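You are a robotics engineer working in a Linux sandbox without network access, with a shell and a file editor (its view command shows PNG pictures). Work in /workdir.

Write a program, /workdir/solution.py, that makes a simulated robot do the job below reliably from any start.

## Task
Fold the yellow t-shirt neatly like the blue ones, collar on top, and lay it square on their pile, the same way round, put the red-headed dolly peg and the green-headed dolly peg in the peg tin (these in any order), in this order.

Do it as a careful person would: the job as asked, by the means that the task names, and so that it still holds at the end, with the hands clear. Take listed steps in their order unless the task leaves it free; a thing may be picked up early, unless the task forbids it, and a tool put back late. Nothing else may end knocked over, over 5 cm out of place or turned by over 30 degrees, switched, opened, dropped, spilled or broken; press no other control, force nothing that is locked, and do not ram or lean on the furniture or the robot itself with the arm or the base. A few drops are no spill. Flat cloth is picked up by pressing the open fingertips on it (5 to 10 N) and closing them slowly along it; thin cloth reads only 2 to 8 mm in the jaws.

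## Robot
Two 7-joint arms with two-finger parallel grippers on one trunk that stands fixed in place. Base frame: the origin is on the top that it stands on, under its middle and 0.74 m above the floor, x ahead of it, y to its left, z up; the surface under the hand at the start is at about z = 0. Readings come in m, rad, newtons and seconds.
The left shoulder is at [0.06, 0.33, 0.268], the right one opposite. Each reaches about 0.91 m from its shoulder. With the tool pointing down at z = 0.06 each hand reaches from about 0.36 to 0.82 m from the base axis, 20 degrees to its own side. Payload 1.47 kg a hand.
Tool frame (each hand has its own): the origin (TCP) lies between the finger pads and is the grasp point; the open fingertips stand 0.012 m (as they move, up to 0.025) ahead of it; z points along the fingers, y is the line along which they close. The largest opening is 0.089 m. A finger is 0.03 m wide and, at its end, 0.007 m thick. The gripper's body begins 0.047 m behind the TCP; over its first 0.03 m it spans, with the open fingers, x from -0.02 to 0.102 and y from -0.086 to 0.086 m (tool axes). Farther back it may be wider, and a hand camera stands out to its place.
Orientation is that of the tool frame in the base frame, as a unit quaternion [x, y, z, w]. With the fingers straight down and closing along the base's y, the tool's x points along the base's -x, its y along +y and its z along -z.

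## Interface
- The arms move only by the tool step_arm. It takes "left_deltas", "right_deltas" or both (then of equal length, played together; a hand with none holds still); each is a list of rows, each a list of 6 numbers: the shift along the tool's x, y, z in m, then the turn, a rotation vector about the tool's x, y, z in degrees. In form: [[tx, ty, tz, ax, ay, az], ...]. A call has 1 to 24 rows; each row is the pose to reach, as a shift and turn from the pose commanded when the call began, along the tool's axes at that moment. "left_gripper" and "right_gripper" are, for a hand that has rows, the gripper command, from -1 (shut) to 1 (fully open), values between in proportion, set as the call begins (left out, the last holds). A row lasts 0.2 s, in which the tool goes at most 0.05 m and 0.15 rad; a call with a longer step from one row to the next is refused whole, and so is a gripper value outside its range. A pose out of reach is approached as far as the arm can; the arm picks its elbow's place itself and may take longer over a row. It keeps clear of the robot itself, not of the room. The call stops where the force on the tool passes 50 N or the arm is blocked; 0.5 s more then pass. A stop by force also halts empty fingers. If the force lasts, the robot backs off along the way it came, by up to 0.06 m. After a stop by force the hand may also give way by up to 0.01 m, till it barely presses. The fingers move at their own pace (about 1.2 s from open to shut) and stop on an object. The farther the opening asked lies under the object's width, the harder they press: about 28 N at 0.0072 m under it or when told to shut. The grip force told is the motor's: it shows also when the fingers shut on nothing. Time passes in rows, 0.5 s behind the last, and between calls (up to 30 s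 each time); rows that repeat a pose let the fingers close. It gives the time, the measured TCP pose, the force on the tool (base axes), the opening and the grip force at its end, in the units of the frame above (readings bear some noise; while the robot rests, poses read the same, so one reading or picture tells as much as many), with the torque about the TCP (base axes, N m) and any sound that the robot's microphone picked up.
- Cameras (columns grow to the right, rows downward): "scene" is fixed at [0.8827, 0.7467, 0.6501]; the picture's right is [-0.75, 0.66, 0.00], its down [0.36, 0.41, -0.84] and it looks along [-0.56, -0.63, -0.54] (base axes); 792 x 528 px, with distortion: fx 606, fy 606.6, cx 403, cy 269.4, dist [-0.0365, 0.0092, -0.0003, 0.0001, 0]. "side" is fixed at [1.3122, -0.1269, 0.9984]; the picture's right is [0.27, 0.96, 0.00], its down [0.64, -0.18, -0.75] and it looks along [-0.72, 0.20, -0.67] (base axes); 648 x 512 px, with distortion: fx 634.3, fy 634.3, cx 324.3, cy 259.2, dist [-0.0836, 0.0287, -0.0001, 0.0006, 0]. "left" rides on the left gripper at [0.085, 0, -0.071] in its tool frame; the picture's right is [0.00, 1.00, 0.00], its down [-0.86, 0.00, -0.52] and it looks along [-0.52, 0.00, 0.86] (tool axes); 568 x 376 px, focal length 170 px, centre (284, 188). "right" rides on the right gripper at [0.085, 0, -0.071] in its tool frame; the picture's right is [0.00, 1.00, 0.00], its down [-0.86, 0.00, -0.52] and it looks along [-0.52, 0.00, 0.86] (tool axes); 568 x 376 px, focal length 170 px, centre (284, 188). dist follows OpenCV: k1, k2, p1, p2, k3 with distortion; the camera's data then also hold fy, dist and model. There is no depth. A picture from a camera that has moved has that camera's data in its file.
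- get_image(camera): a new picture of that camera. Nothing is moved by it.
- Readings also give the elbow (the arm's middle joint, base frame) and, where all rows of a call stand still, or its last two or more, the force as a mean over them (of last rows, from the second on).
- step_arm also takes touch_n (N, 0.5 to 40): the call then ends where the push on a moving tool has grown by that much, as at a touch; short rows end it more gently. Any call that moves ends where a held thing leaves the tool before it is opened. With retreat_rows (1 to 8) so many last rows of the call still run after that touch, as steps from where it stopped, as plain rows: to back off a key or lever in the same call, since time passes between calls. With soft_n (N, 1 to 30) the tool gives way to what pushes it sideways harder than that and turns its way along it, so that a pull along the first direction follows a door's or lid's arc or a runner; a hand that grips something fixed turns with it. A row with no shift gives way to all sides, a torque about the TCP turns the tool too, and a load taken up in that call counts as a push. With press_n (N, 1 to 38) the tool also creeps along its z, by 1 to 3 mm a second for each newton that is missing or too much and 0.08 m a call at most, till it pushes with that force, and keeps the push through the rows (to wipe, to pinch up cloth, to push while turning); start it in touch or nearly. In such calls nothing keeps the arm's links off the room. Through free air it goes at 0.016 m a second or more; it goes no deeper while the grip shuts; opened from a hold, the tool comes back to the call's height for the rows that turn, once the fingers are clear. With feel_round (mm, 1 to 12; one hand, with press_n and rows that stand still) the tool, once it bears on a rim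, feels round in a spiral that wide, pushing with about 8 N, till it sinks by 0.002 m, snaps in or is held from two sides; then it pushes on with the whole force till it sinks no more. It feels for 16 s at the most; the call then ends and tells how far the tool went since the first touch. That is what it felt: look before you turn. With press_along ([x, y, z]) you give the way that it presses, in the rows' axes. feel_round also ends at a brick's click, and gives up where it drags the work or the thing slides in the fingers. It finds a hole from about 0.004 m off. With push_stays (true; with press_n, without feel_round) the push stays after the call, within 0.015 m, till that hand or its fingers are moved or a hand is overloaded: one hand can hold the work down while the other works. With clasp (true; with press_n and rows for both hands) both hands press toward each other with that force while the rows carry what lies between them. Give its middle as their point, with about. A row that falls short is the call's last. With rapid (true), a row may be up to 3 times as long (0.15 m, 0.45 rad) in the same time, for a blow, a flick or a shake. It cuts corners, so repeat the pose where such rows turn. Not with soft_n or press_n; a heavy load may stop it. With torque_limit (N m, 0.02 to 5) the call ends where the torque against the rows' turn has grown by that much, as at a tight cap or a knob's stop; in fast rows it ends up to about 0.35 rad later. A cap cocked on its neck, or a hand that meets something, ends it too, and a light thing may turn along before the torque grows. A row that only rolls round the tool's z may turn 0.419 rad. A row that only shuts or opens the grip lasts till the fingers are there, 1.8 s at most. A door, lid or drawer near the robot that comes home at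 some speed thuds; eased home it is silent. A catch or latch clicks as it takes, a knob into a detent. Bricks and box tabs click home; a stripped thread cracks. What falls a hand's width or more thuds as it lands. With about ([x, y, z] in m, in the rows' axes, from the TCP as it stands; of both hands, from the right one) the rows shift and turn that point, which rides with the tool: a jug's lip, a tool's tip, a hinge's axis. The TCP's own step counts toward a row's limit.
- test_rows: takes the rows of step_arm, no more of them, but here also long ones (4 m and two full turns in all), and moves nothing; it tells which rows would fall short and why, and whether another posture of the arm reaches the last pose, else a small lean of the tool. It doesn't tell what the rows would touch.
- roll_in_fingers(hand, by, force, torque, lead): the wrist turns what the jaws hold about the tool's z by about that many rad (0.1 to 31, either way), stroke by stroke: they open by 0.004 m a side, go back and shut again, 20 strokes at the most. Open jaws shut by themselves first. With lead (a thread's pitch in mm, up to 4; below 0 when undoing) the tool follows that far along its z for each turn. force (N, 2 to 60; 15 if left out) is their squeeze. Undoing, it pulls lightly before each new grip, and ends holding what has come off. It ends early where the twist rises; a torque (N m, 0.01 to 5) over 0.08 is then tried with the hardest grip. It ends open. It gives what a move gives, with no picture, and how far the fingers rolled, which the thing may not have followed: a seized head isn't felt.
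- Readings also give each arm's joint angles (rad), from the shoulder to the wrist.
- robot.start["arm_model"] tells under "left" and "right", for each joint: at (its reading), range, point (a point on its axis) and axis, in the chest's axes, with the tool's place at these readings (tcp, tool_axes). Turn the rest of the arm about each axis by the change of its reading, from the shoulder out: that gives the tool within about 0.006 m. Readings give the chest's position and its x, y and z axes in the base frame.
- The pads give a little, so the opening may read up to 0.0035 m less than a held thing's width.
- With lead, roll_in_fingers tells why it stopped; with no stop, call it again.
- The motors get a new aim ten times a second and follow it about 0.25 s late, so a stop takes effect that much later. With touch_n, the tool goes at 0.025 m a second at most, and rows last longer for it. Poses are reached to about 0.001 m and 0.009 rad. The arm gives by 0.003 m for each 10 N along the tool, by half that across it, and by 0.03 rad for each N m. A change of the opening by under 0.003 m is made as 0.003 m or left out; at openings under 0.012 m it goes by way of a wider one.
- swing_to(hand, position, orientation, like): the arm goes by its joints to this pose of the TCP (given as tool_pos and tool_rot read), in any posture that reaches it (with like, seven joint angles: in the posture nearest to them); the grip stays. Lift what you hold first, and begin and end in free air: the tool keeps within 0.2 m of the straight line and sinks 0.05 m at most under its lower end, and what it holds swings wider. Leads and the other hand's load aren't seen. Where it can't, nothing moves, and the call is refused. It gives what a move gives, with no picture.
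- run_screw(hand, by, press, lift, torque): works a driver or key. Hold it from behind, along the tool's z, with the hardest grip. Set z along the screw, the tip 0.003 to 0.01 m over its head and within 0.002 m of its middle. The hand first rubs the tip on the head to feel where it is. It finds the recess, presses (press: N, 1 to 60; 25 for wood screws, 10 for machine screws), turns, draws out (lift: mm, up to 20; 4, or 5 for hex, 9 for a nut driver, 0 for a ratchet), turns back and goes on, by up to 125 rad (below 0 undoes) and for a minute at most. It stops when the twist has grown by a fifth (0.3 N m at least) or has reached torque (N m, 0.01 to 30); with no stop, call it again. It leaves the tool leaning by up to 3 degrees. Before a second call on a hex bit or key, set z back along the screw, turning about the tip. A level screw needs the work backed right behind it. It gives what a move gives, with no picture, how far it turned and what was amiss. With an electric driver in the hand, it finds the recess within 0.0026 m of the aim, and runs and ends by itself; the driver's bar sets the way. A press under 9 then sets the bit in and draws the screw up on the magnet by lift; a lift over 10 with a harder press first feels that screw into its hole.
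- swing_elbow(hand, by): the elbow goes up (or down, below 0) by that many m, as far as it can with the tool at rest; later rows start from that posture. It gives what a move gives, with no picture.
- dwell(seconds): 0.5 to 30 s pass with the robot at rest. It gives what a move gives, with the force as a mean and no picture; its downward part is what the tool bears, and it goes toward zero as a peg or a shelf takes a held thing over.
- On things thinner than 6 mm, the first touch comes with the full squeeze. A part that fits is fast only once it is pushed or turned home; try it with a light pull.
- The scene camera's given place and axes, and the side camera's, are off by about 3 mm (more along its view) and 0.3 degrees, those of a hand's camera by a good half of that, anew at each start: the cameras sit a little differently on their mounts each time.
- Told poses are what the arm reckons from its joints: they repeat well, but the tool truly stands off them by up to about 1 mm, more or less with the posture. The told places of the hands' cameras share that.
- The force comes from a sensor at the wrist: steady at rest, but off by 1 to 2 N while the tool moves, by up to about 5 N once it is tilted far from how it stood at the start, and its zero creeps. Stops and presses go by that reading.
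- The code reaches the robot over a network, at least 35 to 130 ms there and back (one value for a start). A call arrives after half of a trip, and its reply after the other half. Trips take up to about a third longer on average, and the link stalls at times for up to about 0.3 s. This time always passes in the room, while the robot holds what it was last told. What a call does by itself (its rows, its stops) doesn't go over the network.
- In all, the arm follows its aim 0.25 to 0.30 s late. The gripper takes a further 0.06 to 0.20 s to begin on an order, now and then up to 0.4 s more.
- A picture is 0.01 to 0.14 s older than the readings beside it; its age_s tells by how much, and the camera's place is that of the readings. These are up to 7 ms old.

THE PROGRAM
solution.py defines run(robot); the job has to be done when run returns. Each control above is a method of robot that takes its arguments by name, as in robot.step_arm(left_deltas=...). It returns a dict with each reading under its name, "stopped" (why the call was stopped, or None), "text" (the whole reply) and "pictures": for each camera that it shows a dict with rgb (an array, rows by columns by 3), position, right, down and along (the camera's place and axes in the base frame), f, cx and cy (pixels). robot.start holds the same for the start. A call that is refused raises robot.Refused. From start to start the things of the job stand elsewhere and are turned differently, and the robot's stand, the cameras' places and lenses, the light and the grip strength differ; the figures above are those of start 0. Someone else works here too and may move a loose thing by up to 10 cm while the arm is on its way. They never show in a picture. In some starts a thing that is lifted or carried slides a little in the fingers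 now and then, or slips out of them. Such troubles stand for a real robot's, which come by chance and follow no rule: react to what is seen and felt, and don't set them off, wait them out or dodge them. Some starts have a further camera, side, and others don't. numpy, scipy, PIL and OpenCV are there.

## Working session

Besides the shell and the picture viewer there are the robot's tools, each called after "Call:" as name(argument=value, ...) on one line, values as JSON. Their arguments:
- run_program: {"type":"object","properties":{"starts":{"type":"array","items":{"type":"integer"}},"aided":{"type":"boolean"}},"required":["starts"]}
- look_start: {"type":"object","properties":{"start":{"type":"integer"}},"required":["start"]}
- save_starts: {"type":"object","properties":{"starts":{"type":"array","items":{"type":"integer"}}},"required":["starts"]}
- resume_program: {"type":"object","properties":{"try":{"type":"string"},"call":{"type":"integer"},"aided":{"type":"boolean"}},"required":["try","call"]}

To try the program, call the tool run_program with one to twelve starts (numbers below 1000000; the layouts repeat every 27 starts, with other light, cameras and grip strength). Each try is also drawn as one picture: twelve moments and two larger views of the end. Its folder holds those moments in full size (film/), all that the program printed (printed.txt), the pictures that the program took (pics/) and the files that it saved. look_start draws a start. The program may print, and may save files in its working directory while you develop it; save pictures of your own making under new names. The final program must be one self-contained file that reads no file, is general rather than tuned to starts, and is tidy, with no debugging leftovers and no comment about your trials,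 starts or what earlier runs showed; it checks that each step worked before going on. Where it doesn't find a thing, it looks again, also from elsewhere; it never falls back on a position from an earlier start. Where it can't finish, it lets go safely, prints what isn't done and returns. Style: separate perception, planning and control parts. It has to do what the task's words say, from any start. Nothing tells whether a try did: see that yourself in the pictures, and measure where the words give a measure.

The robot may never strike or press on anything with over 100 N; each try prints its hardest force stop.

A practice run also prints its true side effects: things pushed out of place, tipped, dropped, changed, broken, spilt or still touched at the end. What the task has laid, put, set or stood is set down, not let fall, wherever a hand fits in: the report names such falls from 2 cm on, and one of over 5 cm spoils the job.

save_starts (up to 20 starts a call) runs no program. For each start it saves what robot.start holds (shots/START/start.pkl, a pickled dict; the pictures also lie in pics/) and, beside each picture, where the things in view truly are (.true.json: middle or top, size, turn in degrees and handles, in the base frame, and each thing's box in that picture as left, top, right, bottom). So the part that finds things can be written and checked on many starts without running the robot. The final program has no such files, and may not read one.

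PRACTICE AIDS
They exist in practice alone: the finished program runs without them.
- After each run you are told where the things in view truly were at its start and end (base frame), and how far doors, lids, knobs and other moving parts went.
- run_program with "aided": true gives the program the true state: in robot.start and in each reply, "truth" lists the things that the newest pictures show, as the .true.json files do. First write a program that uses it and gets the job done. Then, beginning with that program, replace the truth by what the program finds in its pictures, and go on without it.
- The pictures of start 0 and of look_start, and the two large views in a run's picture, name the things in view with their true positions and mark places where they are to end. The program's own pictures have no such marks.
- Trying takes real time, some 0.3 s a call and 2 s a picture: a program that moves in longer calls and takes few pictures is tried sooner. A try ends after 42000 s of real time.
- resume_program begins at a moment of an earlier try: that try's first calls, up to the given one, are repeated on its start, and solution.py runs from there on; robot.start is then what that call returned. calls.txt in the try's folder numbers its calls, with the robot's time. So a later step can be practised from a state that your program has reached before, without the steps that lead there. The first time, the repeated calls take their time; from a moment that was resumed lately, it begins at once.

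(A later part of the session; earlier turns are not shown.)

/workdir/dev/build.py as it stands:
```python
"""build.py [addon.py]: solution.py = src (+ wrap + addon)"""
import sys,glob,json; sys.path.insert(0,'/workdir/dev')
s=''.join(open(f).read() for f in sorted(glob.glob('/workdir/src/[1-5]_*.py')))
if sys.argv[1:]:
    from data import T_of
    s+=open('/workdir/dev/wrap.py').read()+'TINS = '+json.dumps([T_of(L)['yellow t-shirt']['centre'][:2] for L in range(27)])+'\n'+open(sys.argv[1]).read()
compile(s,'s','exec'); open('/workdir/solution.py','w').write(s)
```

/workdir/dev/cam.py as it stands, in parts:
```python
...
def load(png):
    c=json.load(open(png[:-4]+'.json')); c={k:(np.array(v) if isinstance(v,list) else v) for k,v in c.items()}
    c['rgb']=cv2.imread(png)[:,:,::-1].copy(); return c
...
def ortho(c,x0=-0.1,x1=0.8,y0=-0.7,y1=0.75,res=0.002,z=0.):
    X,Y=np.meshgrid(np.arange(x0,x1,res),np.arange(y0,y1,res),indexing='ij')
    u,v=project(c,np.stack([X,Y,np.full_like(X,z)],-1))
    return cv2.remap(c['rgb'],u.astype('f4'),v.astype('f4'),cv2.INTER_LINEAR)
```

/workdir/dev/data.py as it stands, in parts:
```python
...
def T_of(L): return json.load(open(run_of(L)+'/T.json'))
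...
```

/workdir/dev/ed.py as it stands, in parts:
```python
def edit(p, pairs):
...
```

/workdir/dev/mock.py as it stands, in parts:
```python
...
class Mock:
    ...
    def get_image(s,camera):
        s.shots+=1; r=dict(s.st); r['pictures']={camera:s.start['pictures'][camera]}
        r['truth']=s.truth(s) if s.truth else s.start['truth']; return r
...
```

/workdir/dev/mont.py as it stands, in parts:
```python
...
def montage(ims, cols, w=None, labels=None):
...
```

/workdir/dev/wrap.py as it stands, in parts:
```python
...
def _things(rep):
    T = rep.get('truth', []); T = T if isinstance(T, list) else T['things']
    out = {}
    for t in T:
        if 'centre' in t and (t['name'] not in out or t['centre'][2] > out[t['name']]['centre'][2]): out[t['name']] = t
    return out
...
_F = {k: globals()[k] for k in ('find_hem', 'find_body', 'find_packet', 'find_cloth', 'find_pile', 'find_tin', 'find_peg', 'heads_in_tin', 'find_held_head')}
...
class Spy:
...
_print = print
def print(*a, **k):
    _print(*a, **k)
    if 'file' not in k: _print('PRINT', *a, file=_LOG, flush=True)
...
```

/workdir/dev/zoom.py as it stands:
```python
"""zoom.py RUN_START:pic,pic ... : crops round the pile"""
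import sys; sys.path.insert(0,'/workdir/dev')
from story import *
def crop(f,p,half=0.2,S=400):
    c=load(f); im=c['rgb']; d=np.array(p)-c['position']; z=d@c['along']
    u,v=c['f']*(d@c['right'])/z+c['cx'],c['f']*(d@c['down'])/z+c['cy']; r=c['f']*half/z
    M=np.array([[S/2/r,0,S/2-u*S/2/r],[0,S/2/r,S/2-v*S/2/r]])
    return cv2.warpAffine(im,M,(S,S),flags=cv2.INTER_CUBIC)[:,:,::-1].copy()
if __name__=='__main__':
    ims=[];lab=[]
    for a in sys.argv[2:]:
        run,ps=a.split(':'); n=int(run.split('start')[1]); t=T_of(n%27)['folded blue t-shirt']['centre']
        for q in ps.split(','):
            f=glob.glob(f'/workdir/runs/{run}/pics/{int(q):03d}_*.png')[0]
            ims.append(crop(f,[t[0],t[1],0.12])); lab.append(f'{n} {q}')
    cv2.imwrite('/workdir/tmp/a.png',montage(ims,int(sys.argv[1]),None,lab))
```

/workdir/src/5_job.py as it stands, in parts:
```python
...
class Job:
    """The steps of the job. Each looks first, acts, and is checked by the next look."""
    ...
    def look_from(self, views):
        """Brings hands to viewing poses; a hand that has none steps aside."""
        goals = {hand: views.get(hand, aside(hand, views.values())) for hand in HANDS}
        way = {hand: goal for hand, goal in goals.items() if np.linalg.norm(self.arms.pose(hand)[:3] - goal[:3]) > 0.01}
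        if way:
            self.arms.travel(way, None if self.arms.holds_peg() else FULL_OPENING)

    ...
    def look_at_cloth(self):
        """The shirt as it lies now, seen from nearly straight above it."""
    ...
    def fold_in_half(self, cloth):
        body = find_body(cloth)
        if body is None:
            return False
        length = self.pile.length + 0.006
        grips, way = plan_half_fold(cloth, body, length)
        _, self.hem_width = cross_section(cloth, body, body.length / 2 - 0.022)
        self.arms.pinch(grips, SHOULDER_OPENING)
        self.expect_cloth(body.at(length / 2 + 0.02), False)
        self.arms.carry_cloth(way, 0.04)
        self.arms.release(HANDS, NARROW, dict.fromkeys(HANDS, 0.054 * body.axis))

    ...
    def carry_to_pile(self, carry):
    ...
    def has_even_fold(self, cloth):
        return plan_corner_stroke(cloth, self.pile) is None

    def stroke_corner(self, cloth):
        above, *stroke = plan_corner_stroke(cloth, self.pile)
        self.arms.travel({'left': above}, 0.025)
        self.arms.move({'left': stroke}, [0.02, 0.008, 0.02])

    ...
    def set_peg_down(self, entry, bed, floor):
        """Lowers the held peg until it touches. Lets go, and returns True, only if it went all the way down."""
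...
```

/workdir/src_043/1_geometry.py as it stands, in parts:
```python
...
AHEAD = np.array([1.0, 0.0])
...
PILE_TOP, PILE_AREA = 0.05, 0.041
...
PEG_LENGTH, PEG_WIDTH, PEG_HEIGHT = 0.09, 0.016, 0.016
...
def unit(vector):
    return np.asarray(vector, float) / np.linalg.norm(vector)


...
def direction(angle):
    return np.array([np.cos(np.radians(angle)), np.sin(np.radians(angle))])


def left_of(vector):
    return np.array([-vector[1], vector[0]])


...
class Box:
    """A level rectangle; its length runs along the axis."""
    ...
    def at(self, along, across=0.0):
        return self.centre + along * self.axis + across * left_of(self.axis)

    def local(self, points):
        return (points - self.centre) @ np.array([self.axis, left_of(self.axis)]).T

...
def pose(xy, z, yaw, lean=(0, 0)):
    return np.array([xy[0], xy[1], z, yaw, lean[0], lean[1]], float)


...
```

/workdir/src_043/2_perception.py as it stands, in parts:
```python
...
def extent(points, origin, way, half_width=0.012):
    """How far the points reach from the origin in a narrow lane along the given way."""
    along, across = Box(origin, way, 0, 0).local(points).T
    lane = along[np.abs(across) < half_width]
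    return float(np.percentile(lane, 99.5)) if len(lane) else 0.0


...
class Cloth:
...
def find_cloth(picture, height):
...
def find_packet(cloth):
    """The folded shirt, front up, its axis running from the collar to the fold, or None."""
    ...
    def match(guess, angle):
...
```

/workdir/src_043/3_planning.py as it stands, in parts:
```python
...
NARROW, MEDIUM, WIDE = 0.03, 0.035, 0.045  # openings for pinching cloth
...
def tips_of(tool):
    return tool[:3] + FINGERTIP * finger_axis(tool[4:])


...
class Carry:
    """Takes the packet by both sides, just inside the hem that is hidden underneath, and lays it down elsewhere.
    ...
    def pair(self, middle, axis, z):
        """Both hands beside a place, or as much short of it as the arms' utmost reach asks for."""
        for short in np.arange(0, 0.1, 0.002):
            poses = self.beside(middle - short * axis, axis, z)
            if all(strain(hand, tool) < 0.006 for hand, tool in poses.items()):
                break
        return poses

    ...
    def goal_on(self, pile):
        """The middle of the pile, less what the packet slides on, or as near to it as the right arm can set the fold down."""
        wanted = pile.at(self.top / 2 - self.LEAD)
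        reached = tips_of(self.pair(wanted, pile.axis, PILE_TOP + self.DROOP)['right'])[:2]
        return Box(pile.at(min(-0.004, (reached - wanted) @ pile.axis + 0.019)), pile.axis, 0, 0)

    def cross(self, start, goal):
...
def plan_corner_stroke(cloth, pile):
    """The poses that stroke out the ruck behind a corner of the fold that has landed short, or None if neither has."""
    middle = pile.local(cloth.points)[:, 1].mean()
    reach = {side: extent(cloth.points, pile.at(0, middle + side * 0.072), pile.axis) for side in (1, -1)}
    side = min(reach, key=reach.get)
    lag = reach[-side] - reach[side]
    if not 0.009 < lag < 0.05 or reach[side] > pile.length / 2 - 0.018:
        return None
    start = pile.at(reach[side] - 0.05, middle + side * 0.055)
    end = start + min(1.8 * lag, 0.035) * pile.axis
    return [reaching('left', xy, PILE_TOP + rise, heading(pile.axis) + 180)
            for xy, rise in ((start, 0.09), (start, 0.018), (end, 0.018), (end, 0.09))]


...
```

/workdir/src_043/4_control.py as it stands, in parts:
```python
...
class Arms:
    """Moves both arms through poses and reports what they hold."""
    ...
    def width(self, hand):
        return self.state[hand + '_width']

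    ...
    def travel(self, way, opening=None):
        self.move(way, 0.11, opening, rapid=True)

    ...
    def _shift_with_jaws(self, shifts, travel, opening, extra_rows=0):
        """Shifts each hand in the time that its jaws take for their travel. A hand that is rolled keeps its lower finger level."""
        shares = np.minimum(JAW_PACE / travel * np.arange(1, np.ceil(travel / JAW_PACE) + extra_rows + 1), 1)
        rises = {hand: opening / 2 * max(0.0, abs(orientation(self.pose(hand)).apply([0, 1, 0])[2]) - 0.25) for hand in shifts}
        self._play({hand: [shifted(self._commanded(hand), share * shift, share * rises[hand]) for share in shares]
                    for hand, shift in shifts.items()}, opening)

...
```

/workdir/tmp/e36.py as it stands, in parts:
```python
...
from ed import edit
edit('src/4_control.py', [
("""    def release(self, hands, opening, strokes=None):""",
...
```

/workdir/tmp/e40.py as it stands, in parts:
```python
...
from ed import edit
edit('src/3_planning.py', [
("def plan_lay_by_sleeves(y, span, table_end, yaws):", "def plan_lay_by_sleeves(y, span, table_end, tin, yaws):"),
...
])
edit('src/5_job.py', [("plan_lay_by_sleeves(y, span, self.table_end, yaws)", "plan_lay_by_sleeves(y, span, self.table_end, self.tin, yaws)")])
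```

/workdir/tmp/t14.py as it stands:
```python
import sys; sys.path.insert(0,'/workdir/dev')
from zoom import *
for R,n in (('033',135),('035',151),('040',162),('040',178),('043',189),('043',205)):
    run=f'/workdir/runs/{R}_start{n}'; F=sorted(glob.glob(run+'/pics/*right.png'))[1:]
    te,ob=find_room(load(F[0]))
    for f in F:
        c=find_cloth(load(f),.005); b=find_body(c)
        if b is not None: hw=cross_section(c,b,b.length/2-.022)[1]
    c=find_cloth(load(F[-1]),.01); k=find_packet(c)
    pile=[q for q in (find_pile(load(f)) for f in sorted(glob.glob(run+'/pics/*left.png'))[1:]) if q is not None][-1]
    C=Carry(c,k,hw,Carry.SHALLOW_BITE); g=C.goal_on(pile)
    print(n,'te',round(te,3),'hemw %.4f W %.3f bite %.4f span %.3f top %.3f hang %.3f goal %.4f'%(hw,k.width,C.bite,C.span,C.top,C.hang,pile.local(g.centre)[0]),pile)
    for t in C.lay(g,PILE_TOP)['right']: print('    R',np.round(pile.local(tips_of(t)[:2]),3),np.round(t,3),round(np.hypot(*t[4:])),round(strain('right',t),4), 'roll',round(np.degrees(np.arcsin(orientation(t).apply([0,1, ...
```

```bash
cd /workdir && cat > dev/a_far.py <<'EOF'
def run(robot):
    r = Spy(robot); job = Job(r); arms = job.arms
    pile = job.pile = Box(np.array([0.51906743, 0.51379752]), unit([0.99939797, 0.0346944]), 0.22602, 0.18633); job.table_end = 0.712
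    job.cloth_place = np.array([0.42, -0.04])
    true = Box(np.array([0.519, 0.51]), direction(1), 0.229, 0.189)
    f = lambda v: (np.array(v) * 1000).round().astype(int).tolist()
    def blue(tag):
        T = r.get_image(camera='scene')['truth']; T = T if isinstance(T, list) else T['things']
        _print(tag, [(t['centre'][:2], t['yaw']) for t in T if 'blue' in t['name'] and 'centre' in t], 'FR', arms.state['right_contact_force'], 'FL', arms.state['left_contact_force'])
    def probe(tag):
        job.cloth = None; cloth = job.look_at_cloth()
        T = _things(r.get_image(camera='scene')); y = T['yellow t-shirt']; c = np.array(y['corners']); q = np.c_[true.local(c[:, :2]), c[:, 2]]
        q = q[np.argsort(q[:, 0])]; p = q[:2]; q = q[2:]; q = q[np.argsort(q[:, 1])]; p = p[np.argsort(p[:, 1])]
        _print('PROBE', tag, 'R', f(q[0]), 'L', f(q[1]), 'back', f(p), 'neck', f(true.local(np.array(y['neck'][:2]))), 'top', y['top_z'],
               'fold', f([extent(cloth.points, true.at(0, a), true.axis) for a in (-0.075, -0.04, 0, 0.04, 0.075)]))
        return cloth
    cloth = _F['find_cloth'](robot.start['pictures']['right'], 0.01); packet = find_packet(cloth); job.look_from({})
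    old = Arms.release_edges
    def release_edges(self, *a):
        blue('laid, held'); old(self, *a); blue('released')
    Arms.release_edges = release_edges
    carry = Carry(cloth, packet, 0.1662, Carry.SHALLOW_BITE); _print('goal', f(pile.local(carry.goal_on(pile).centre)))
    job.carry_to_pile(carry)
    cloth = probe('laid')
    if not job.has_even_fold(cloth):
        job.stroke_corner(cloth); probe('stroked')
EOF
python3 dev/build.py dev/a_far.py
```

```text
(no output)
```

Call:
resume_program(try="043_start189", call=58, aided=true)

```text
start 189: the program ran to its end; ended at 152 s after 20 calls; force stops 0; side effects: none; picture: runs/044_start189/film.png
truly, at the start (base frame, m): yellow t-shirt middle [0.316, -0.126, 0.032], its own corners (two of the hem, then the upper outer ends) [[0.299, -0.049, 0.001], [0.318, -0.119, 0.001], [0.225, -0.19, 0.001], [0.384, -0.06, 0.001]], the middle of its top edge [0.306, -0.213, 0.005], 21% lying open; red-headed dolly peg middle [0.562, 0.356, 0.016], turned 39.0 degrees; peg tin top [0.442, 0.305, 0.012], turned 90.0 degrees; green-headed dolly peg middle [0.612, 0.286, 0.016], turned 4.0 degrees; peg tin middle [0.442, 0.305, 0.031], turned 90.0 degrees; peg board middle [0.52, 0.305, 0.004], turned 90.0 degrees; folded blue t-shirt middle [0.519, 0.51, 0.039], turned 91.0 degrees; folded blue t-shirt middle [0.52, 0.518, 0.018], turned 89.0 degrees; linen board middle [0.52, 0.515, 0.004], turned 90.0 degrees
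truly, at the end (base frame, m): yellow t-shirt middle [0.514, 0.511, 0.065], its own corners (two of the hem, then the upper outer ends) [[0.437, 0.495, 0.065], [0.446, 0.548, 0.061], [0.484, 0.55, 0.066], [0.523, 0.447, 0.068]], the middle of its top edge [0.403, 0.508, 0.049], 26% lying open; red-headed dolly peg middle [0.562, 0.356, 0.016], turned 39.0 degrees; peg tin top [0.442, 0.305, 0.012], turned 90.0 degrees; green-headed dolly peg middle [0.612, 0.286, 0.016], turned 4.0 degrees; folded blue t-shirt middle [0.519, 0.51, 0.039], turned 91.0 degrees; folded blue t-shirt middle [0.52, 0.518, 0.018], turned 89.0 degrees; linen board middle [0.52, 0.515, 0.004], turned 90.0 degrees; peg tin middle [0.442, 0.305, 0.031], turned 90.0 degrees; ironing basket middle [0.478, -0.379, 0.04], turned -171.0 degrees; peg board middle [0.52, 0.305, 0.004], turned 90.0 degrees
goal [-19, 0]
laid, held [([0.519, 0.51], 91.0), ([0.52, 0.518], 89.0)] FR [-1.3, 0.7, 1.5] FL [0.5, -0.4, 1.5]
released [([0.519, 0.51], 91.0), ([0.52, 0.518], 89.0)] FR [-0.8, -0.4, 0.3] FL [0.0, 0.1, 0.0]
PROBE laid R [71, -100, 62] L [95, 86, 63] back [[-112, -76, 49], [-115, 93, 61]] neck [-119, 7] top 0.094 fold [76, 80, 87, 90, 92]
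PROBE stroked R [76, -99, 54] L [97, 86, 59] back [[-105, -84, 60], [-114, 87, 73]] neck [-116, 0] top 0.088 fold [84, 88, 93, 94, 94]
```

```bash
cd /workdir && python3 - <<'EOF'
import sys; sys.path.insert(0,'dev')
from ed import edit
edit('src/3_planning.py',[('''        wanted = pile.at(self.top / 2 - self.LEAD)
        reached = tips_of(self.pair(wanted, pile.axis, PILE_TOP + self.DROOP)['right'])[:2]
        return Box(pile.at(min(-0.004, (reached - wanted) @ pile.axis + 0.019)), pile.axis, 0, 0)
''','''        for across in np.linspace(0, -0.009, 4):
            wanted = pile.at(self.top / 2 - self.LEAD, across)
            short = (wanted - tips_of(self.pair(wanted, pile.axis, PILE_TOP + self.DROOP)['right'])[:2]) @ pile.axis
            if short < 0.014:
                break
        return Box(pile.at(min(-0.004, 0.019 - short), across), pile.axis, 0, 0)
''')])
edit('src/4_control.py',[('rises = {hand: opening / 2 * max(0.0,','rises = {hand: opening * max(0.0,')])
EOF
python3 dev/build.py && python3 tmp/t14.py | grep -v "^    R" | cut -c1-90; python3 - <<'EOF'
import sys; sys.path.insert(0,'/workdir/dev')
from zoom import *
run='/workdir/runs/043_start189'; c=find_cloth(load(run+'/pics/076_right.png'),.01); k=find_packet(c)
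C=Carry(c,k,.175,Carry.SHALLOW_BITE)
for L in range(27):
    b=T_of(L)['folded blue t-shirt']; pile=Box(np.array(b['centre'][:2])+[0,.002],direction(b['yaw']-90),.227,.186)
    g=pile.local(C.goal_on(pile).centre)
    if g[1]<-1e-4: print(L,pile.centre,(g*1e3).round())
EOF
python3 dev/build.py dev/a_far.py
```

```text
135 te 0.71 hemw 0.1800 W 0.186 bite 0.0280 span 0.128 top 0.227 hang 0.159 goal -0.0040 B
151 te 0.572 hemw 0.1680 W 0.196 bite 0.0390 span 0.116 top 0.223 hang 0.163 goal -0.0040 
162 te 0.71 hemw 0.1740 W 0.184 bite 0.0300 span 0.122 top 0.222 hang 0.164 goal -0.0040 B
178 te 0.574 hemw 0.1760 W 0.190 bite 0.0329 span 0.124 top 0.237 hang 0.149 goal -0.0040 
189 te 0.712 hemw 0.1662 W 0.186 bite 0.0342 span 0.114 top 0.225 hang 0.161 goal -0.0050 
205 te 0.578 hemw 0.1711 W 0.177 bite 0.0275 span 0.118 top 0.224 hang 0.162 goal -0.0040 
0 [0.519 0.512] [-4. -9.]
16 [0.425 0.558] [-4. -6.]
```

Call:
resume_program(try="043_start189", call=58, aided=true)

```text
start 189: the program ran to its end; ended at 152 s after 20 calls; force stops 0; side effects: none; picture: runs/045_start189/film.png
truly, at the start (base frame, m): yellow t-shirt middle [0.316, -0.126, 0.032], its own corners (two of the hem, then the upper outer ends) [[0.299, -0.049, 0.001], [0.318, -0.119, 0.001], [0.225, -0.19, 0.001], [0.384, -0.06, 0.001]], the middle of its top edge [0.306, -0.213, 0.005], 21% lying open; red-headed dolly peg middle [0.562, 0.356, 0.016], turned 39.0 degrees; peg tin top [0.442, 0.305, 0.012], turned 90.0 degrees; green-headed dolly peg middle [0.612, 0.286, 0.016], turned 4.0 degrees; peg tin middle [0.442, 0.305, 0.031], turned 90.0 degrees; peg board middle [0.52, 0.305, 0.004], turned 90.0 degrees; folded blue t-shirt middle [0.519, 0.51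, 0.039], turned 91.0 degrees; folded blue t-shirt middle [0.52, 0.518, 0.018], turned 89.0 degrees; linen board middle [0.52, 0.515, 0.004], turned 90.0 degrees
truly, at the end (base frame, m): yellow t-shirt middle [0.531, 0.502, 0.065], its own corners (two of the hem, then the upper outer ends) [[0.456, 0.481, 0.066], [0.459, 0.539, 0.061], [0.498, 0.54, 0.066], [0.543, 0.445, 0.063]], the middle of its top edge [0.423, 0.492, 0.051], 26% lying open; red-headed dolly peg middle [0.562, 0.356, 0.016], turned 39.0 degrees; peg tin top [0.442, 0.305, 0.012], turned 90.0 degrees; green-headed dolly peg middle [0.612, 0.286, 0.016], turned 4.0 degrees; folded blue t-shirt middle [0.519, 0.51, 0.039], turned 91.0 degrees; folded blue t-shirt middle [0.52, 0.518, 0.018], turned 89.0 degrees; linen board middle [0.52, 0.515, 0.004], turned 90.0 degrees; peg tin middle [0.442, 0.305, 0.031], turned 90.0 degrees; ironing basket middle [0.478, -0.379, 0.04], turned -171.0 degrees; peg board middle [0.52, 0.305, 0.004], turned 90.0 degrees
goal [-5, -9]
laid, held [([0.519, 0.51], 91.0), ([0.52, 0.518], 89.0)] FR [-0.7, 0.6, 1.8] FL [0.1, -0.3, 1.5]
released [([0.519, 0.51], 91.0), ([0.52, 0.518], 89.0)] FR [-1.3, -0.3, 1.1] FL [0.2, -0.3, 0.1]
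PROBE laid R [85, -108, 59] L [107, 79, 63] back [[-102, -78, 57], [-103, 85, 63]] neck [-103, -4] top 0.096 fold [90, 96, 101, 104, 106]
PROBE stroked R [99, -105, 60] L [108, 79, 59] back [[-81, -97, 51], [-101, 76, 74]] neck [-96, -16] top 0.088 fold [104, 102, 107, 108, 106]
```

```bash
cd /workdir && cat > tmp/t15.py <<'EOF'
import sys; sys.path.insert(0,'/workdir/dev')
from zoom import *
ims=[];lab=[]
for R in sys.argv[1:]:
    run=glob.glob(f'/workdir/runs/{R}_start*')[0]; n=int(run.split('start')[1]); b=T_of(n%27)['folded blue t-shirt']; t=b['centre']
    B=Box(np.zeros(2),direction(b['yaw']-90),0.229,0.189); S=300; res=.3/S
    for f in sorted(glob.glob(run+'/pics/*left.png')):
        im=ortho(load(f),t[0]-0.15,t[0]+0.15,t[1]-0.15,t[1]+0.15,res=res,z=0.064)[:S,:S,::-1].copy()
        cv2.polylines(im,[np.array([(B.at(i*0.1145,j*0.0945)[::-1]+0.15)/res for i,j in ((1,1),(1,-1),(-1,-1),(-1,1))]).round().astype('i4')],True,(255,255,255),1)
        ims.append(im); lab.append(f'{R} {f[-12:-9]}')
    for f in sorted(glob.glob(run+'/pics/*scene.png'))[-4:]:
        ims.append(crop(f,[t[0],t[1],0.08],.17,S)); lab.append(f'{R} {f[-13:-10]}')
cv2.imwrite('/workdir/tmp/a.png',montage(ims,6,None,lab))
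EOF
python3 tmp/t15.py 044 045
```

```text
(no output)
```

View /workdir/tmp/a.png

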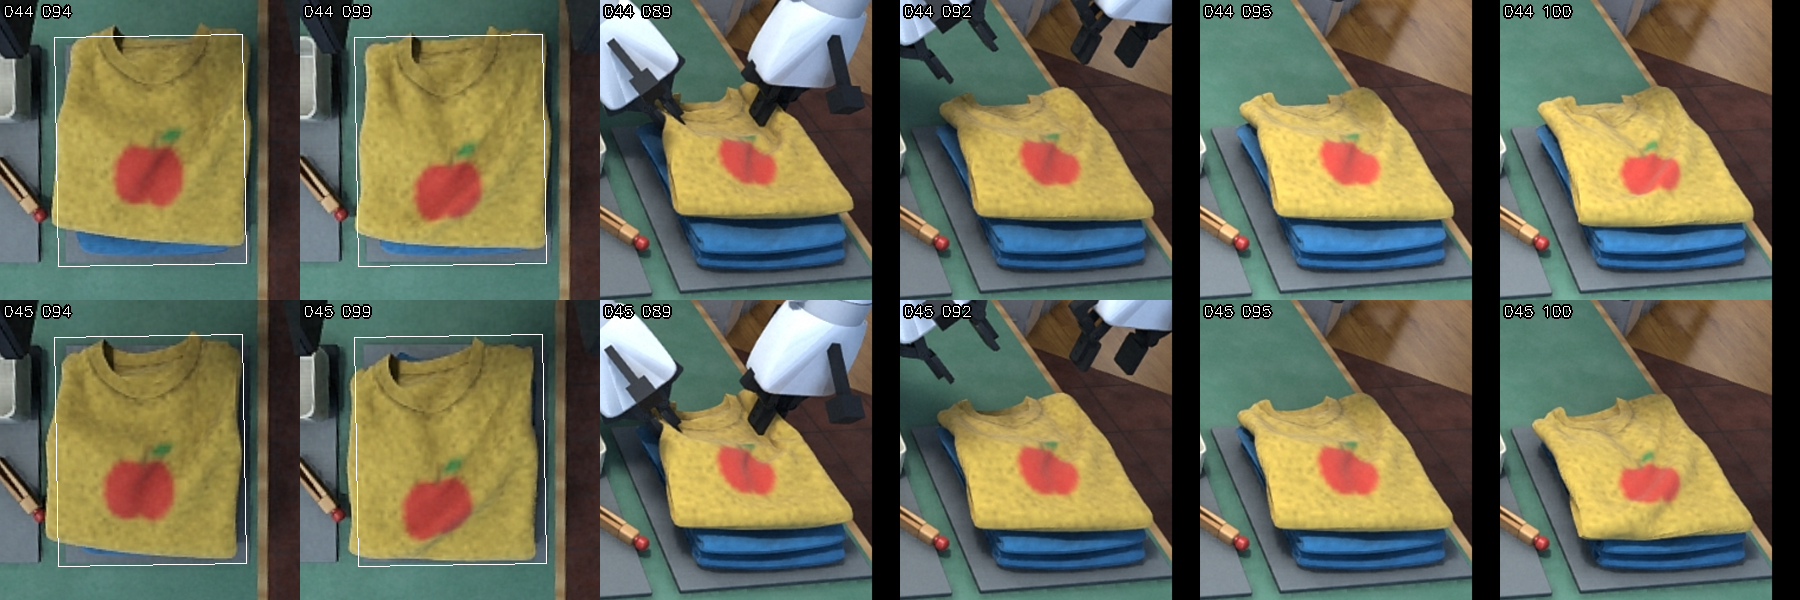

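```bash
cd /workdir && python3 - <<'EOF'
import sys; sys.path.insert(0,'dev')
from ed import edit
edit('src/3_planning.py',[('np.linspace(0, -0.009, 4)','(0, -0.003, -0.006)'),('if short < 0.014:','if short < 0.023:'),
('min(1.8 * lag, 0.035)','min(1.2 * lag, 0.03)'),('middle + side * 0.055)','middle + side * 0.045)')])
edit('src/5_job.py',[("self.arms.travel({'left': above}, 0.025)","self.arms.travel({'left': above}, WIDE)")])
EOF
python3 dev/build.py dev/a_far.py
```

```text
(no output)
```

Call:
resume_program(try="043_start189", call=58, aided=true)

```text
start 189: the program ran to its end; ended at 151 s after 20 calls; force stops 0; side effects: none; picture: runs/046_start189/film.png
truly, at the start (base frame, m): yellow t-shirt middle [0.316, -0.126, 0.032], its own corners (two of the hem, then the upper outer ends) [[0.299, -0.049, 0.001], [0.318, -0.119, 0.001], [0.225, -0.19, 0.001], [0.384, -0.06, 0.001]], the middle of its top edge [0.306, -0.213, 0.005], 21% lying open; red-headed dolly peg middle [0.562, 0.356, 0.016], turned 39.0 degrees; peg tin top [0.442, 0.305, 0.012], turned 90.0 degrees; green-headed dolly peg middle [0.612, 0.286, 0.016], turned 4.0 degrees; peg tin middle [0.442, 0.305, 0.031], turned 90.0 degrees; peg board middle [0.52, 0.305, 0.004], turned 90.0 degrees; folded blue t-shirt middle [0.519, 0.51, 0.039], turned 91.0 degrees; folded blue t-shirt middle [0.52, 0.518, 0.018], turned 89.0 degrees; linen board middle [0.52, 0.515, 0.004], turned 90.0 degrees
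truly, at the end (base frame, m): yellow t-shirt middle [0.522, 0.506, 0.065], its own corners (two of the hem, then the upper outer ends) [[0.451, 0.489, 0.066], [0.455, 0.541, 0.061], [0.494, 0.543, 0.066], [0.53, 0.444, 0.066]], the middle of its top edge [0.412, 0.505, 0.051], 26% lying open; red-headed dolly peg middle [0.562, 0.356, 0.016], turned 39.0 degrees; peg tin top [0.442, 0.305, 0.012], turned 90.0 degrees; green-headed dolly peg middle [0.612, 0.286, 0.016], turned 4.0 degrees; folded blue t-shirt middle [0.519, 0.51, 0.039], turned 91.0 degrees; folded blue t-shirt middle [0.52, 0.518, 0.018], turned 89.0 degrees; linen board middle [0.52, 0.515, 0.004], turned 90.0 degrees; peg tin middle [0.442, 0.305, 0.031], turned 90.0 degrees; ironing basket middle [0.478, -0.379, 0.04], turned -171.0 degrees; peg board middle [0.52, 0.305, 0.004], turned 90.0 degrees
goal [-9, -6]
laid, held [([0.519, 0.51], 91.0), ([0.52, 0.518], 89.0)] FR [-0.6, 0.5, 3.4] FL [-0.1, -0.4, 2.0]
released [([0.519, 0.51], 91.0), ([0.52, 0.518], 89.0)] FR [-1.2, -0.6, 1.3] FL [0.2, 0.1, -0.7]
PROBE laid R [81, -104, 57] L [104, 82, 63] back [[-110, -74, 64], [-108, 85, 65]] neck [-107, -1] top 0.096 fold [86, 92, 97, 100, 102]
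PROBE stroked R [83, -104, 54] L [105, 82, 62] back [[-108, -77, 65], [-106, 84, 68]] neck [-107, -3] top 0.09 fold [90, 94, 99, 102, 104]
```

```bash
cd /workdir && python3 tmp/t15.py 046; grep -h "top_z" runs/02[2-9]*/log.txt runs/03*/log.txt 2>/dev/null | grep yellow | grep -o "top_z': 0.[01][0-9]*" | sort | uniq -c | awk '{printf "%s:%s ", $3,$1}'; grep -h "blue" runs/046_start189/log.txt | head -2
```

```text
0.025:2 0.026:2 0.028:1 0.03:5 0.031:9 0.032:7 0.033:10 0.034:6 0.035:11 0.036:14 0.037:19 0.038:8 0.039:11 0.04:6 0.041:6 0.042:4 0.043:2 0.044:2 0.045:3 0.046:1 0.047:1 0.051:2 0.057:1 0.058:6 0.059:2 0.06:2 0.065:2 0.068:1 0.085:3 0.086:4 0.087:3 0.088:5 0.089:1 0.09:6 0.091:2 0.092:1 0.093:2 0.094:2 0.095:1 0.096:2 0.097:2 0.098:5 0.099:4 0.1:1 0.101:3 0.102:1 0.103:3 0.104:5 0.105:1 0.107:1 0.108:1 0.109:1 0.11:1 0.111:36 0.117:1 0.131:1 0.132:1 0.152:1 0.153:1 0.171:1 0.183:1      truth folded blue t-shirt {'centre': [0.519, 0.51, 0.039], 'yaw': 91.0, 'tilt': 0}
```

View /workdir/tmp/a.png

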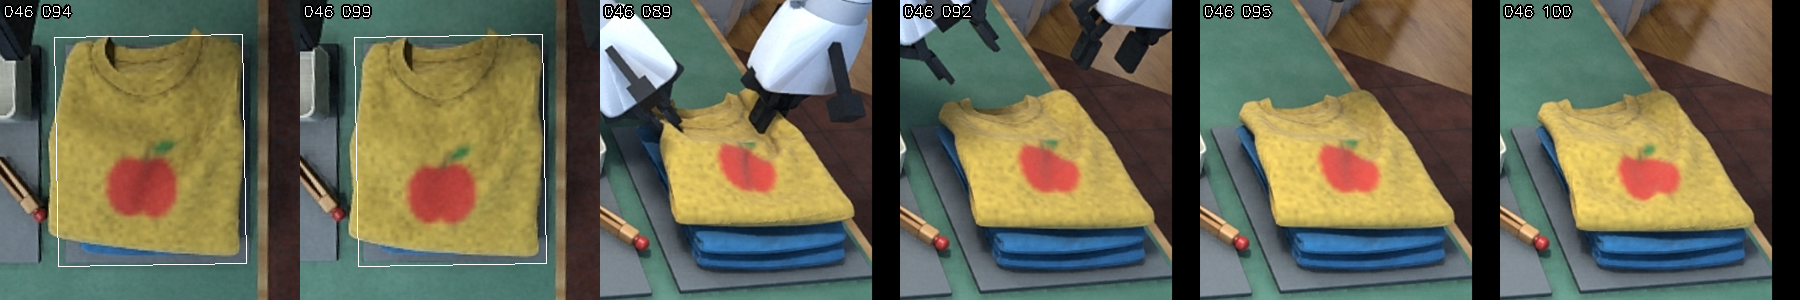

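```bash
cd /workdir && sed -i 's/min(1.2 \* lag, 0.03)/min(1.7 * lag, 0.032)/' src/3_planning.py && python3 dev/build.py dev/a_far.py
```

```text
(no output)
```

Call:
resume_program(try="043_start189", call=58, aided=true)

```text
start 189: the program ran to its end; ended at 149 s after 20 calls; force stops 0; side effects: none; picture: runs/047_start189/film.png
truly, at the start (base frame, m): yellow t-shirt middle [0.316, -0.126, 0.032], its own corners (two of the hem, then the upper outer ends) [[0.299, -0.049, 0.001], [0.318, -0.119, 0.001], [0.225, -0.19, 0.001], [0.384, -0.06, 0.001]], the middle of its top edge [0.306, -0.213, 0.005], 21% lying open; red-headed dolly peg middle [0.562, 0.356, 0.016], turned 39.0 degrees; peg tin top [0.442, 0.305, 0.012], turned 90.0 degrees; green-headed dolly peg middle [0.612, 0.286, 0.016], turned 4.0 degrees; peg tin middle [0.442, 0.305, 0.031], turned 90.0 degrees; peg board middle [0.52, 0.305, 0.004], turned 90.0 degrees; folded blue t-shirt middle [0.519, 0.51, 0.039], turned 91.0 degrees; folded blue t-shirt middle [0.52, 0.518, 0.018], turned 89.0 degrees; linen board middle [0.52, 0.515, 0.004], turned 90.0 degrees
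truly, at the end (base frame, m): yellow t-shirt middle [0.525, 0.506, 0.066], its own corners (two of the hem, then the upper outer ends) [[0.451, 0.488, 0.066], [0.456, 0.542, 0.061], [0.494, 0.544, 0.066], [0.538, 0.44, 0.069]], the middle of its top edge [0.419, 0.497, 0.051], 26% lying open; red-headed dolly peg middle [0.562, 0.356, 0.016], turned 39.0 degrees; peg tin top [0.442, 0.305, 0.012], turned 90.0 degrees; green-headed dolly peg middle [0.612, 0.286, 0.016], turned 4.0 degrees; folded blue t-shirt middle [0.519, 0.51, 0.039], turned 91.0 degrees; folded blue t-shirt middle [0.52, 0.518, 0.018], turned 89.0 degrees; linen board middle [0.52, 0.515, 0.004], turned 90.0 degrees; peg tin middle [0.442, 0.305, 0.031], turned 90.0 degrees; ironing basket middle [0.478, -0.379, 0.04], turned -171.0 degrees; peg board middle [0.52, 0.305, 0.004], turned 90.0 degrees
goal [-9, -6]
laid, held [([0.519, 0.51], 91.0), ([0.52, 0.518], 89.0)] FR [-0.5, 1.4, 4.0] FL [0.3, -1.1, 1.3]
released [([0.519, 0.51], 91.0), ([0.52, 0.518], 89.0)] FR [-1.3, -0.6, 0.5] FL [0.1, 0.1, 0.2]
PROBE laid R [80, -102, 58] L [102, 84, 63] back [[-104, -84, 53], [-108, 86, 63]] neck [-106, -2] top 0.096 fold [86, 90, 95, 100, 102]
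PROBE stroked R [91, -103, 60] L [104, 84, 59] back [[-94, -93, 58], [-104, 80, 75]] neck [-100, -11] top 0.091 fold [96, 98, 101, 102, 102]
```

```bash
cd /workdir && python3 tmp/t15.py 047
```

```text
(no output)
```

View /workdir/tmp/a.png

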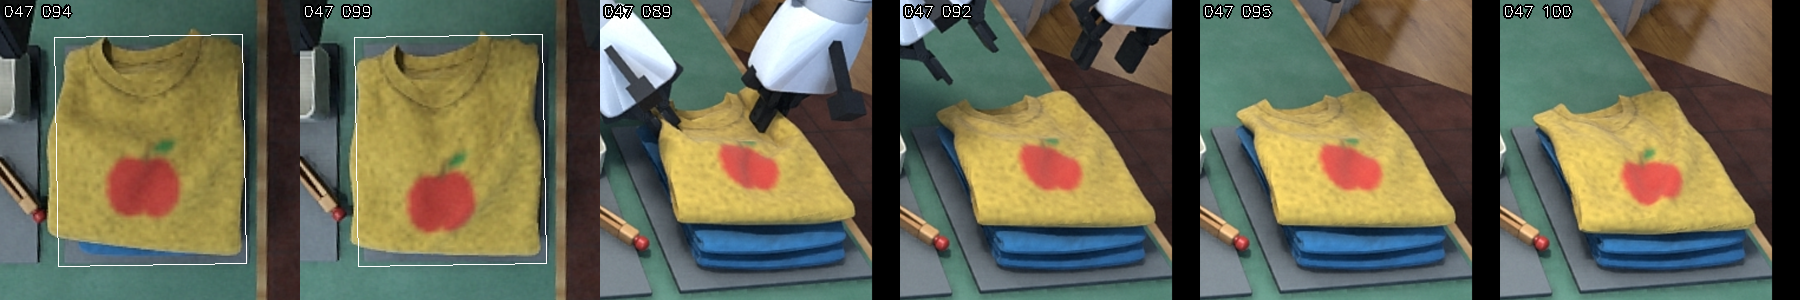

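```bash
cd /workdir && sed -i 's/min(1.7 \* lag, 0.032)/min(1.5 * lag, 0.03)/' src/3_planning.py && sed -i 's/length = self.pile.length + 0.006/length = self.pile.length + 0.009/' src/5_job.py && cat > dev/a_stop.py <<'EOF'
def run(robot):
    r = Spy(robot); job = Job(r); arms = job.arms
    tool = arms.pose('left'); _print('tool', tool, arms.width('left'), robot.start['left_contact_force'], robot.start['left_joint angles'])
    rest = Box(tips_of(tool)[:2], left_of(AHEAD), PEG_LENGTH, PEG_WIDTH)
    _print('head', _F['find_held_head'](robot.start['pictures']['left'], 'red', tips_of(tool), tool[3]))
    _print(job.set_peg_down(rest, rest, 0.0))
EOF
python3 dev/build.py dev/a_stop.py
```

```text
(no output)
```

Call:
resume_program(try="043_start212", call=17, aided=true)

```text
start 212: the program ran to its end; ended at 37 s after 2 calls; force stops 0; side effects: none; picture: runs/048_start212/film.png
truly, at the start (base frame, m): yellow t-shirt middle [0.337, -0.196, 0.032], its own corners (two of the hem, then the upper outer ends) [[0.367, -0.122, 0.001], [0.343, -0.192, 0.001], [0.226, -0.2, 0.001], [0.43, -0.179, 0.001]], the middle of its top edge [0.281, -0.263, 0.005], 20% lying open; red-headed dolly peg middle [0.589, 0.267, 0.016], turned 21.0 degrees; peg tin top [0.442, 0.205, 0.012], turned 90.0 degrees; green-headed dolly peg middle [0.608, 0.18, 0.016], turned -87.0 degrees; peg tin middle [0.442, 0.205, 0.031], turned 90.0 degrees; peg board middle [0.52, 0.205, 0.004], turned 90.0 degrees; ironing basket middle [0.526, -0.473, 0.04], turned -169.0 degrees; folded blue t-shirt middle [0.519, 0.41, 0.039], turned 91.0 degrees; folded blue t-shirt middle [0.52, 0.419, 0.018], turned 89.0 degrees
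truly, at the end (base frame, m): yellow t-shirt middle [0.337, -0.196, 0.032], its own corners (two of the hem, then the upper outer ends) [[0.367, -0.122, 0.001], [0.343, -0.192, 0.001], [0.226, -0.2, 0.001], [0.43, -0.179, 0.001]], the middle of its top edge [0.281, -0.263, 0.005], 20% lying open; red-headed dolly peg middle [0.349, 0.241, 0.008], turned -89.0 degrees; peg tin top [0.442, 0.205, 0.012], turned 90.0 degrees; green-headed dolly peg middle [0.608, 0.18, 0.016], turned -87.0 degrees; peg tin middle [0.442, 0.205, 0.031], turned 90.0 degrees; peg board middle [0.52, 0.205, 0.004], turned 90.0 degrees; folded blue t-shirt middle [0.519, 0.41, 0.039], turned 91.0 degrees; folded blue t-shirt middle [0.52, 0.419, 0.018], turned 89.0 degrees; linen board middle [0.52, 0.415, 0.004], turned 90.0 degrees; ironing basket middle [0.526, -0.473, 0.04], turned -169.0 degrees
tool [ 0.3482     0.2416     0.1003    89.8379187  0.         0.       ] 0.016 [0.3, 0.2, 0.1] [-0.456, -0.489, 0.813, 2.782, 0.508, 0.778, -1.656]
head -0.032868241675510404
True
```

```bash
cd /workdir && cut -c1-330 runs/048_start212/log.txt; cat runs/048_start212/calls.txt | tail -5
```

```text
[8s t=34.8 c1] set_peg_down l:[0.349 0.241 0.026] F[ 0.  -0.3  1.1] w16.0 q[-0.6 -0.1  1. ] r:[ 0.35 -0.2   0.27] F[-0.5  0.1  0. ] w88.7 q[ 0.9 -0.6 -0.4] stopped in row 19 (left hand): the force on the tool changed by as much as was asked; the 
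[11s t=37.3 c2] set_peg_down/release l:[0.348 0.242 0.116] F[0.3 0.4 0.3] w22.0 q[-0.4 -0.5  0.8] r:[ 0.35 -0.2   0.27] F[-0.4  0.1 -0.1] w88.7 q[ 0.9 -0.6 -0.4] 
15 26.2 s step_arm
16 28.8 s step_arm
17 28.9 s get_image
18 34.8 s step_arm
19 37.3 s step_arm
```

```bash
cd /workdir && python3 - <<'EOF'
import re,glob,collections,numpy as np
D=collections.defaultdict(list); T=collections.Counter()
for f in glob.glob('runs/0*/log.txt'):
    for l in open(f):
        m=re.match(r'\[\d+s t=\S+ c\d+\] (\S*) l:.*?F\[(.*?)\].*?F\[(.*?)\].*q\[[^\]]*\] ?(.*)',l)
        if not m: continue
        F=max(np.linalg.norm([float(x) for x in m[i].split()]) for i in (2,3))
        if m[4].strip():
            D[m[1]].append(F); T[re.sub(r'\d+','N',m[4])[:85]]+=1
for k,v in D.items(): print(k,len(v),np.percentile(v,[50,90,100]).round(1))
for k,v in T.items(): print(v,k)
EOF
```

```text
do_pegs/stow_peg/pick_peg 133 [1.  1.6 4.2]
do_pegs/stow_peg/set_peg_down 125 [0.9 1.4 4. ]
stretch_by_sleeves/stretch/f/carry_cloth 36 [1.8 2.2 2.5]
lay_by_hem/stretch/f/carry_cloth 36 [1.8 2.2 3.1]
do_pegs/stow_peg/hover_peg/carry_peg 2 [0.6 0.6 0.6]
pick_peg 8 [1.1 2.6 4.3]
set_peg_down 9 [0.8 1.2 1.3]
draw_peg 8 [1.1 1.7 2.1]
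do_pegs/stow_peg/draw_peg 14 [1.1 1.8 3.4]
do_pegs/stow_peg/pick_peg/carry_peg 3 [0.4 0.5 0.5]
clear_pegs_from_pile/pick_peg 6 [1.  1.3 1.5]
clear_pegs_from_pile/set_peg_down 6 [0.6 1.4 1.5]
344 stopped in row N (left hand): the force on the tool changed by as much as was asked; 
36 stopped in row N (right hand): the force on the tool changed by as much as was asked;
5 stopped in row N (left hand): the held thing left the tool; the commanded pose is now
1 stopped in row N (left hand): the force on the tool passed its limit at N N (the read
```

```bash
cd /workdir && grep -h -B2 -A2 "passed its limit" runs/0*/log.txt | cut -c1-330; grep -l "passed its limit" runs/0*/log.txt; grep -h "stretch/f/carry_cloth" runs/0*/log.txt | grep -v stopped | wc -l; grep -h "stretch/f/carry_cloth" runs/022*/log.txt | head -6 | cut -c1-260
```

```text
   c85 photo left
       find_peg green (0.438 0.174 a-179 L0.090 W0.016) cpu 0.03
[493s t=116.3 c86] do_pegs/stow_peg/pick_peg l:[0.442 0.172 0.078] F[-0.2  1.1  2.6] w29.6 r:[ 0.35 -0.2   0.27] F[ 0.2  0.1 -0.4] w88.8 stopped in row 4 (left hand): the force on the tool passed its limit at 52 N (the readings
PRINT A try with the green peg failed: stopped in row 4 (left hand): the force on the tool passed its limit at 52 N (the readings are from after the stop); the commanded pose is now the measured one
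[505s t=119.2 c87] do_pegs/let_go/release l:[0.441 0.173 0.167] F[-0.4 -0.8 -0.2] w34.8 r:[ 0.35 -0.2   0.27] F[ 0.1 -0.1 -0.3] w88.8 
     TEXT left joints allow a turn about the tool's z of: [3.316, -3.491] | stops so far: 1, the hardest at 52 N
--
   c108 photo right
       find_cloth  cloth area 0.024 hem None body None packet None cpu 0.06
[6540s t=171.7 c109] stretch_by_sleeves/pinch/press l:[0.358 0.179 0.072] F[-1.3  0.7  3.9] w31.6 r:[ 0.431 -0.006  0.056] F[-0.6 -0.4 -0.9] w29.5 stopped in row 11 (left hand): the force on the tool passed its limit at 58 N (the reading
PRINT A move on the shirt failed: stopped in row 11 (left hand): the force on the tool passed its limit at 58 N (the readings are from after the stop); the commanded pose is now the measured one
PRINT shirt given up Enough()
[6591s t=173.5 c110] let_go/release l:[0.358 0.18  0.163] F[0.  0.4 0. ] w34.8 r:[ 0.431 -0.006  0.148] F[-0.2  0.1  0.1] w34.8 
--
       find_held_head  0.03596891191709841 cpu 0.01
       find_tin  (0.439 0.188 a92 L0.125 W0.085) cpu 0.05
[191s t=105.6 c65] do_pegs/stow_peg/set_peg_down l:[0.421 0.195 0.045] F[-0.1 -0.3 -0.3] w15.9 q[-1.9 -0.1  2.3] r:[ 0.351 -0.2    0.27 ] F[-0.3  0.4  0.3] w88.8 q[ 0.9 -0.6 -0.4] stopped in row 4 (left hand): the force on the tool passed its limit at 50 N (the readings
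[194s t=107.6 c66] do_pegs/stow_peg/set_peg_down/release l:[0.421 0.194 0.135] F[0.4 0.1 0.2] w22.0 q[-1.9  0.2  2.3] r:[ 0.351 -0.2    0.27 ] F[-0.2  0.4  0.3] w88.8 q[ 0.9 -0.6 -0.4] 
     TEXT stops so far: 1, the hardest at 50 N
runs/014_start7/log.txt
runs/015_start18/log.txt
runs/034_start112/log.txt
0
[1132s t=30.2 c17] stretch_by_sleeves/stretch/f/carry_cloth l:[0.42  0.206 0.359] F[ 0.4 -2.3 -0.3] w3.3 q[-0.9 -0.6  0.9] r:[ 0.419 -0.256  0.36 ] F[ 0.   2.1 -0.4] w2.7 q[ 0.8 -0.4 -0.4] stopped in row 7 (left hand): the force on the tool changed by as much 
[2370s t=55.5 c29] lay_by_hem/stretch/f/carry_cloth l:[0.251 0.16  0.45 ] F[ 0.1 -1.2 -0.5] w3.6 q[ 0.4 -0.6  0.2] r:[ 0.252 -0.112  0.45 ] F[-0.2  1.4 -0.1] w2.4 q[ 0.8 -0.5  0. ] stopped in row 2 (right hand): the force on the tool changed by as much as was 
[1085s t=28.8 c17] stretch_by_sleeves/stretch/f/carry_cloth l:[0.42  0.121 0.359] F[ 0.2 -1.6 -0.1] w3.6 q[-0.4 -0.3  0.8] r:[ 0.42  -0.321  0.358] F[-0.2  1.4 -0.5] w2.9 q[ 0.8 -0.5 -0.6] stopped in row 5 (left hand): the force on the tool changed by as much 
[2120s t=47.9 c29] lay_by_hem/stretch/f/carry_cloth l:[0.25  0.048 0.45 ] F[-0.1 -2.4 -0.1] w3.6 q[ 0.5 -0.4  0.3] r:[ 0.25  -0.228  0.45 ] F[ 0.   2.  -0.3] w2.9 q[ 0.7 -0.8 -0.1] stopped in row 2 (left hand): the force on the tool changed by as much as was a
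[1999s t=68.3 c38] stretch_by_sleeves/stretch/f/carry_cloth l:[0.42  0.128 0.36 ] F[ 0.  -1.3 -0.3] w3.5 q[-1.1 -0.9  1. ] r:[ 0.42  -0.329  0.36 ] F[-0.3  1.2 -0.5] w2.4 q[ 0.9 -0.5 -0.6] stopped in row 6 (right hand): the force on the tool changed by as much
[2885s t=92.5 c50] lay_by_hem/stretch/f/carry_cloth l:[0.252 0.093 0.45 ] F[ 0.1 -1.6 -0.4] w3.2 q[-0.2 -0.7  0.6] r:[ 0.25  -0.194  0.45 ] F[-0.4  1.6 -0.4] w4.1 q[ 0.9 -0.7 -0.1] stopped in row 3 (left hand): the force on the tool changed by as much as was a
```

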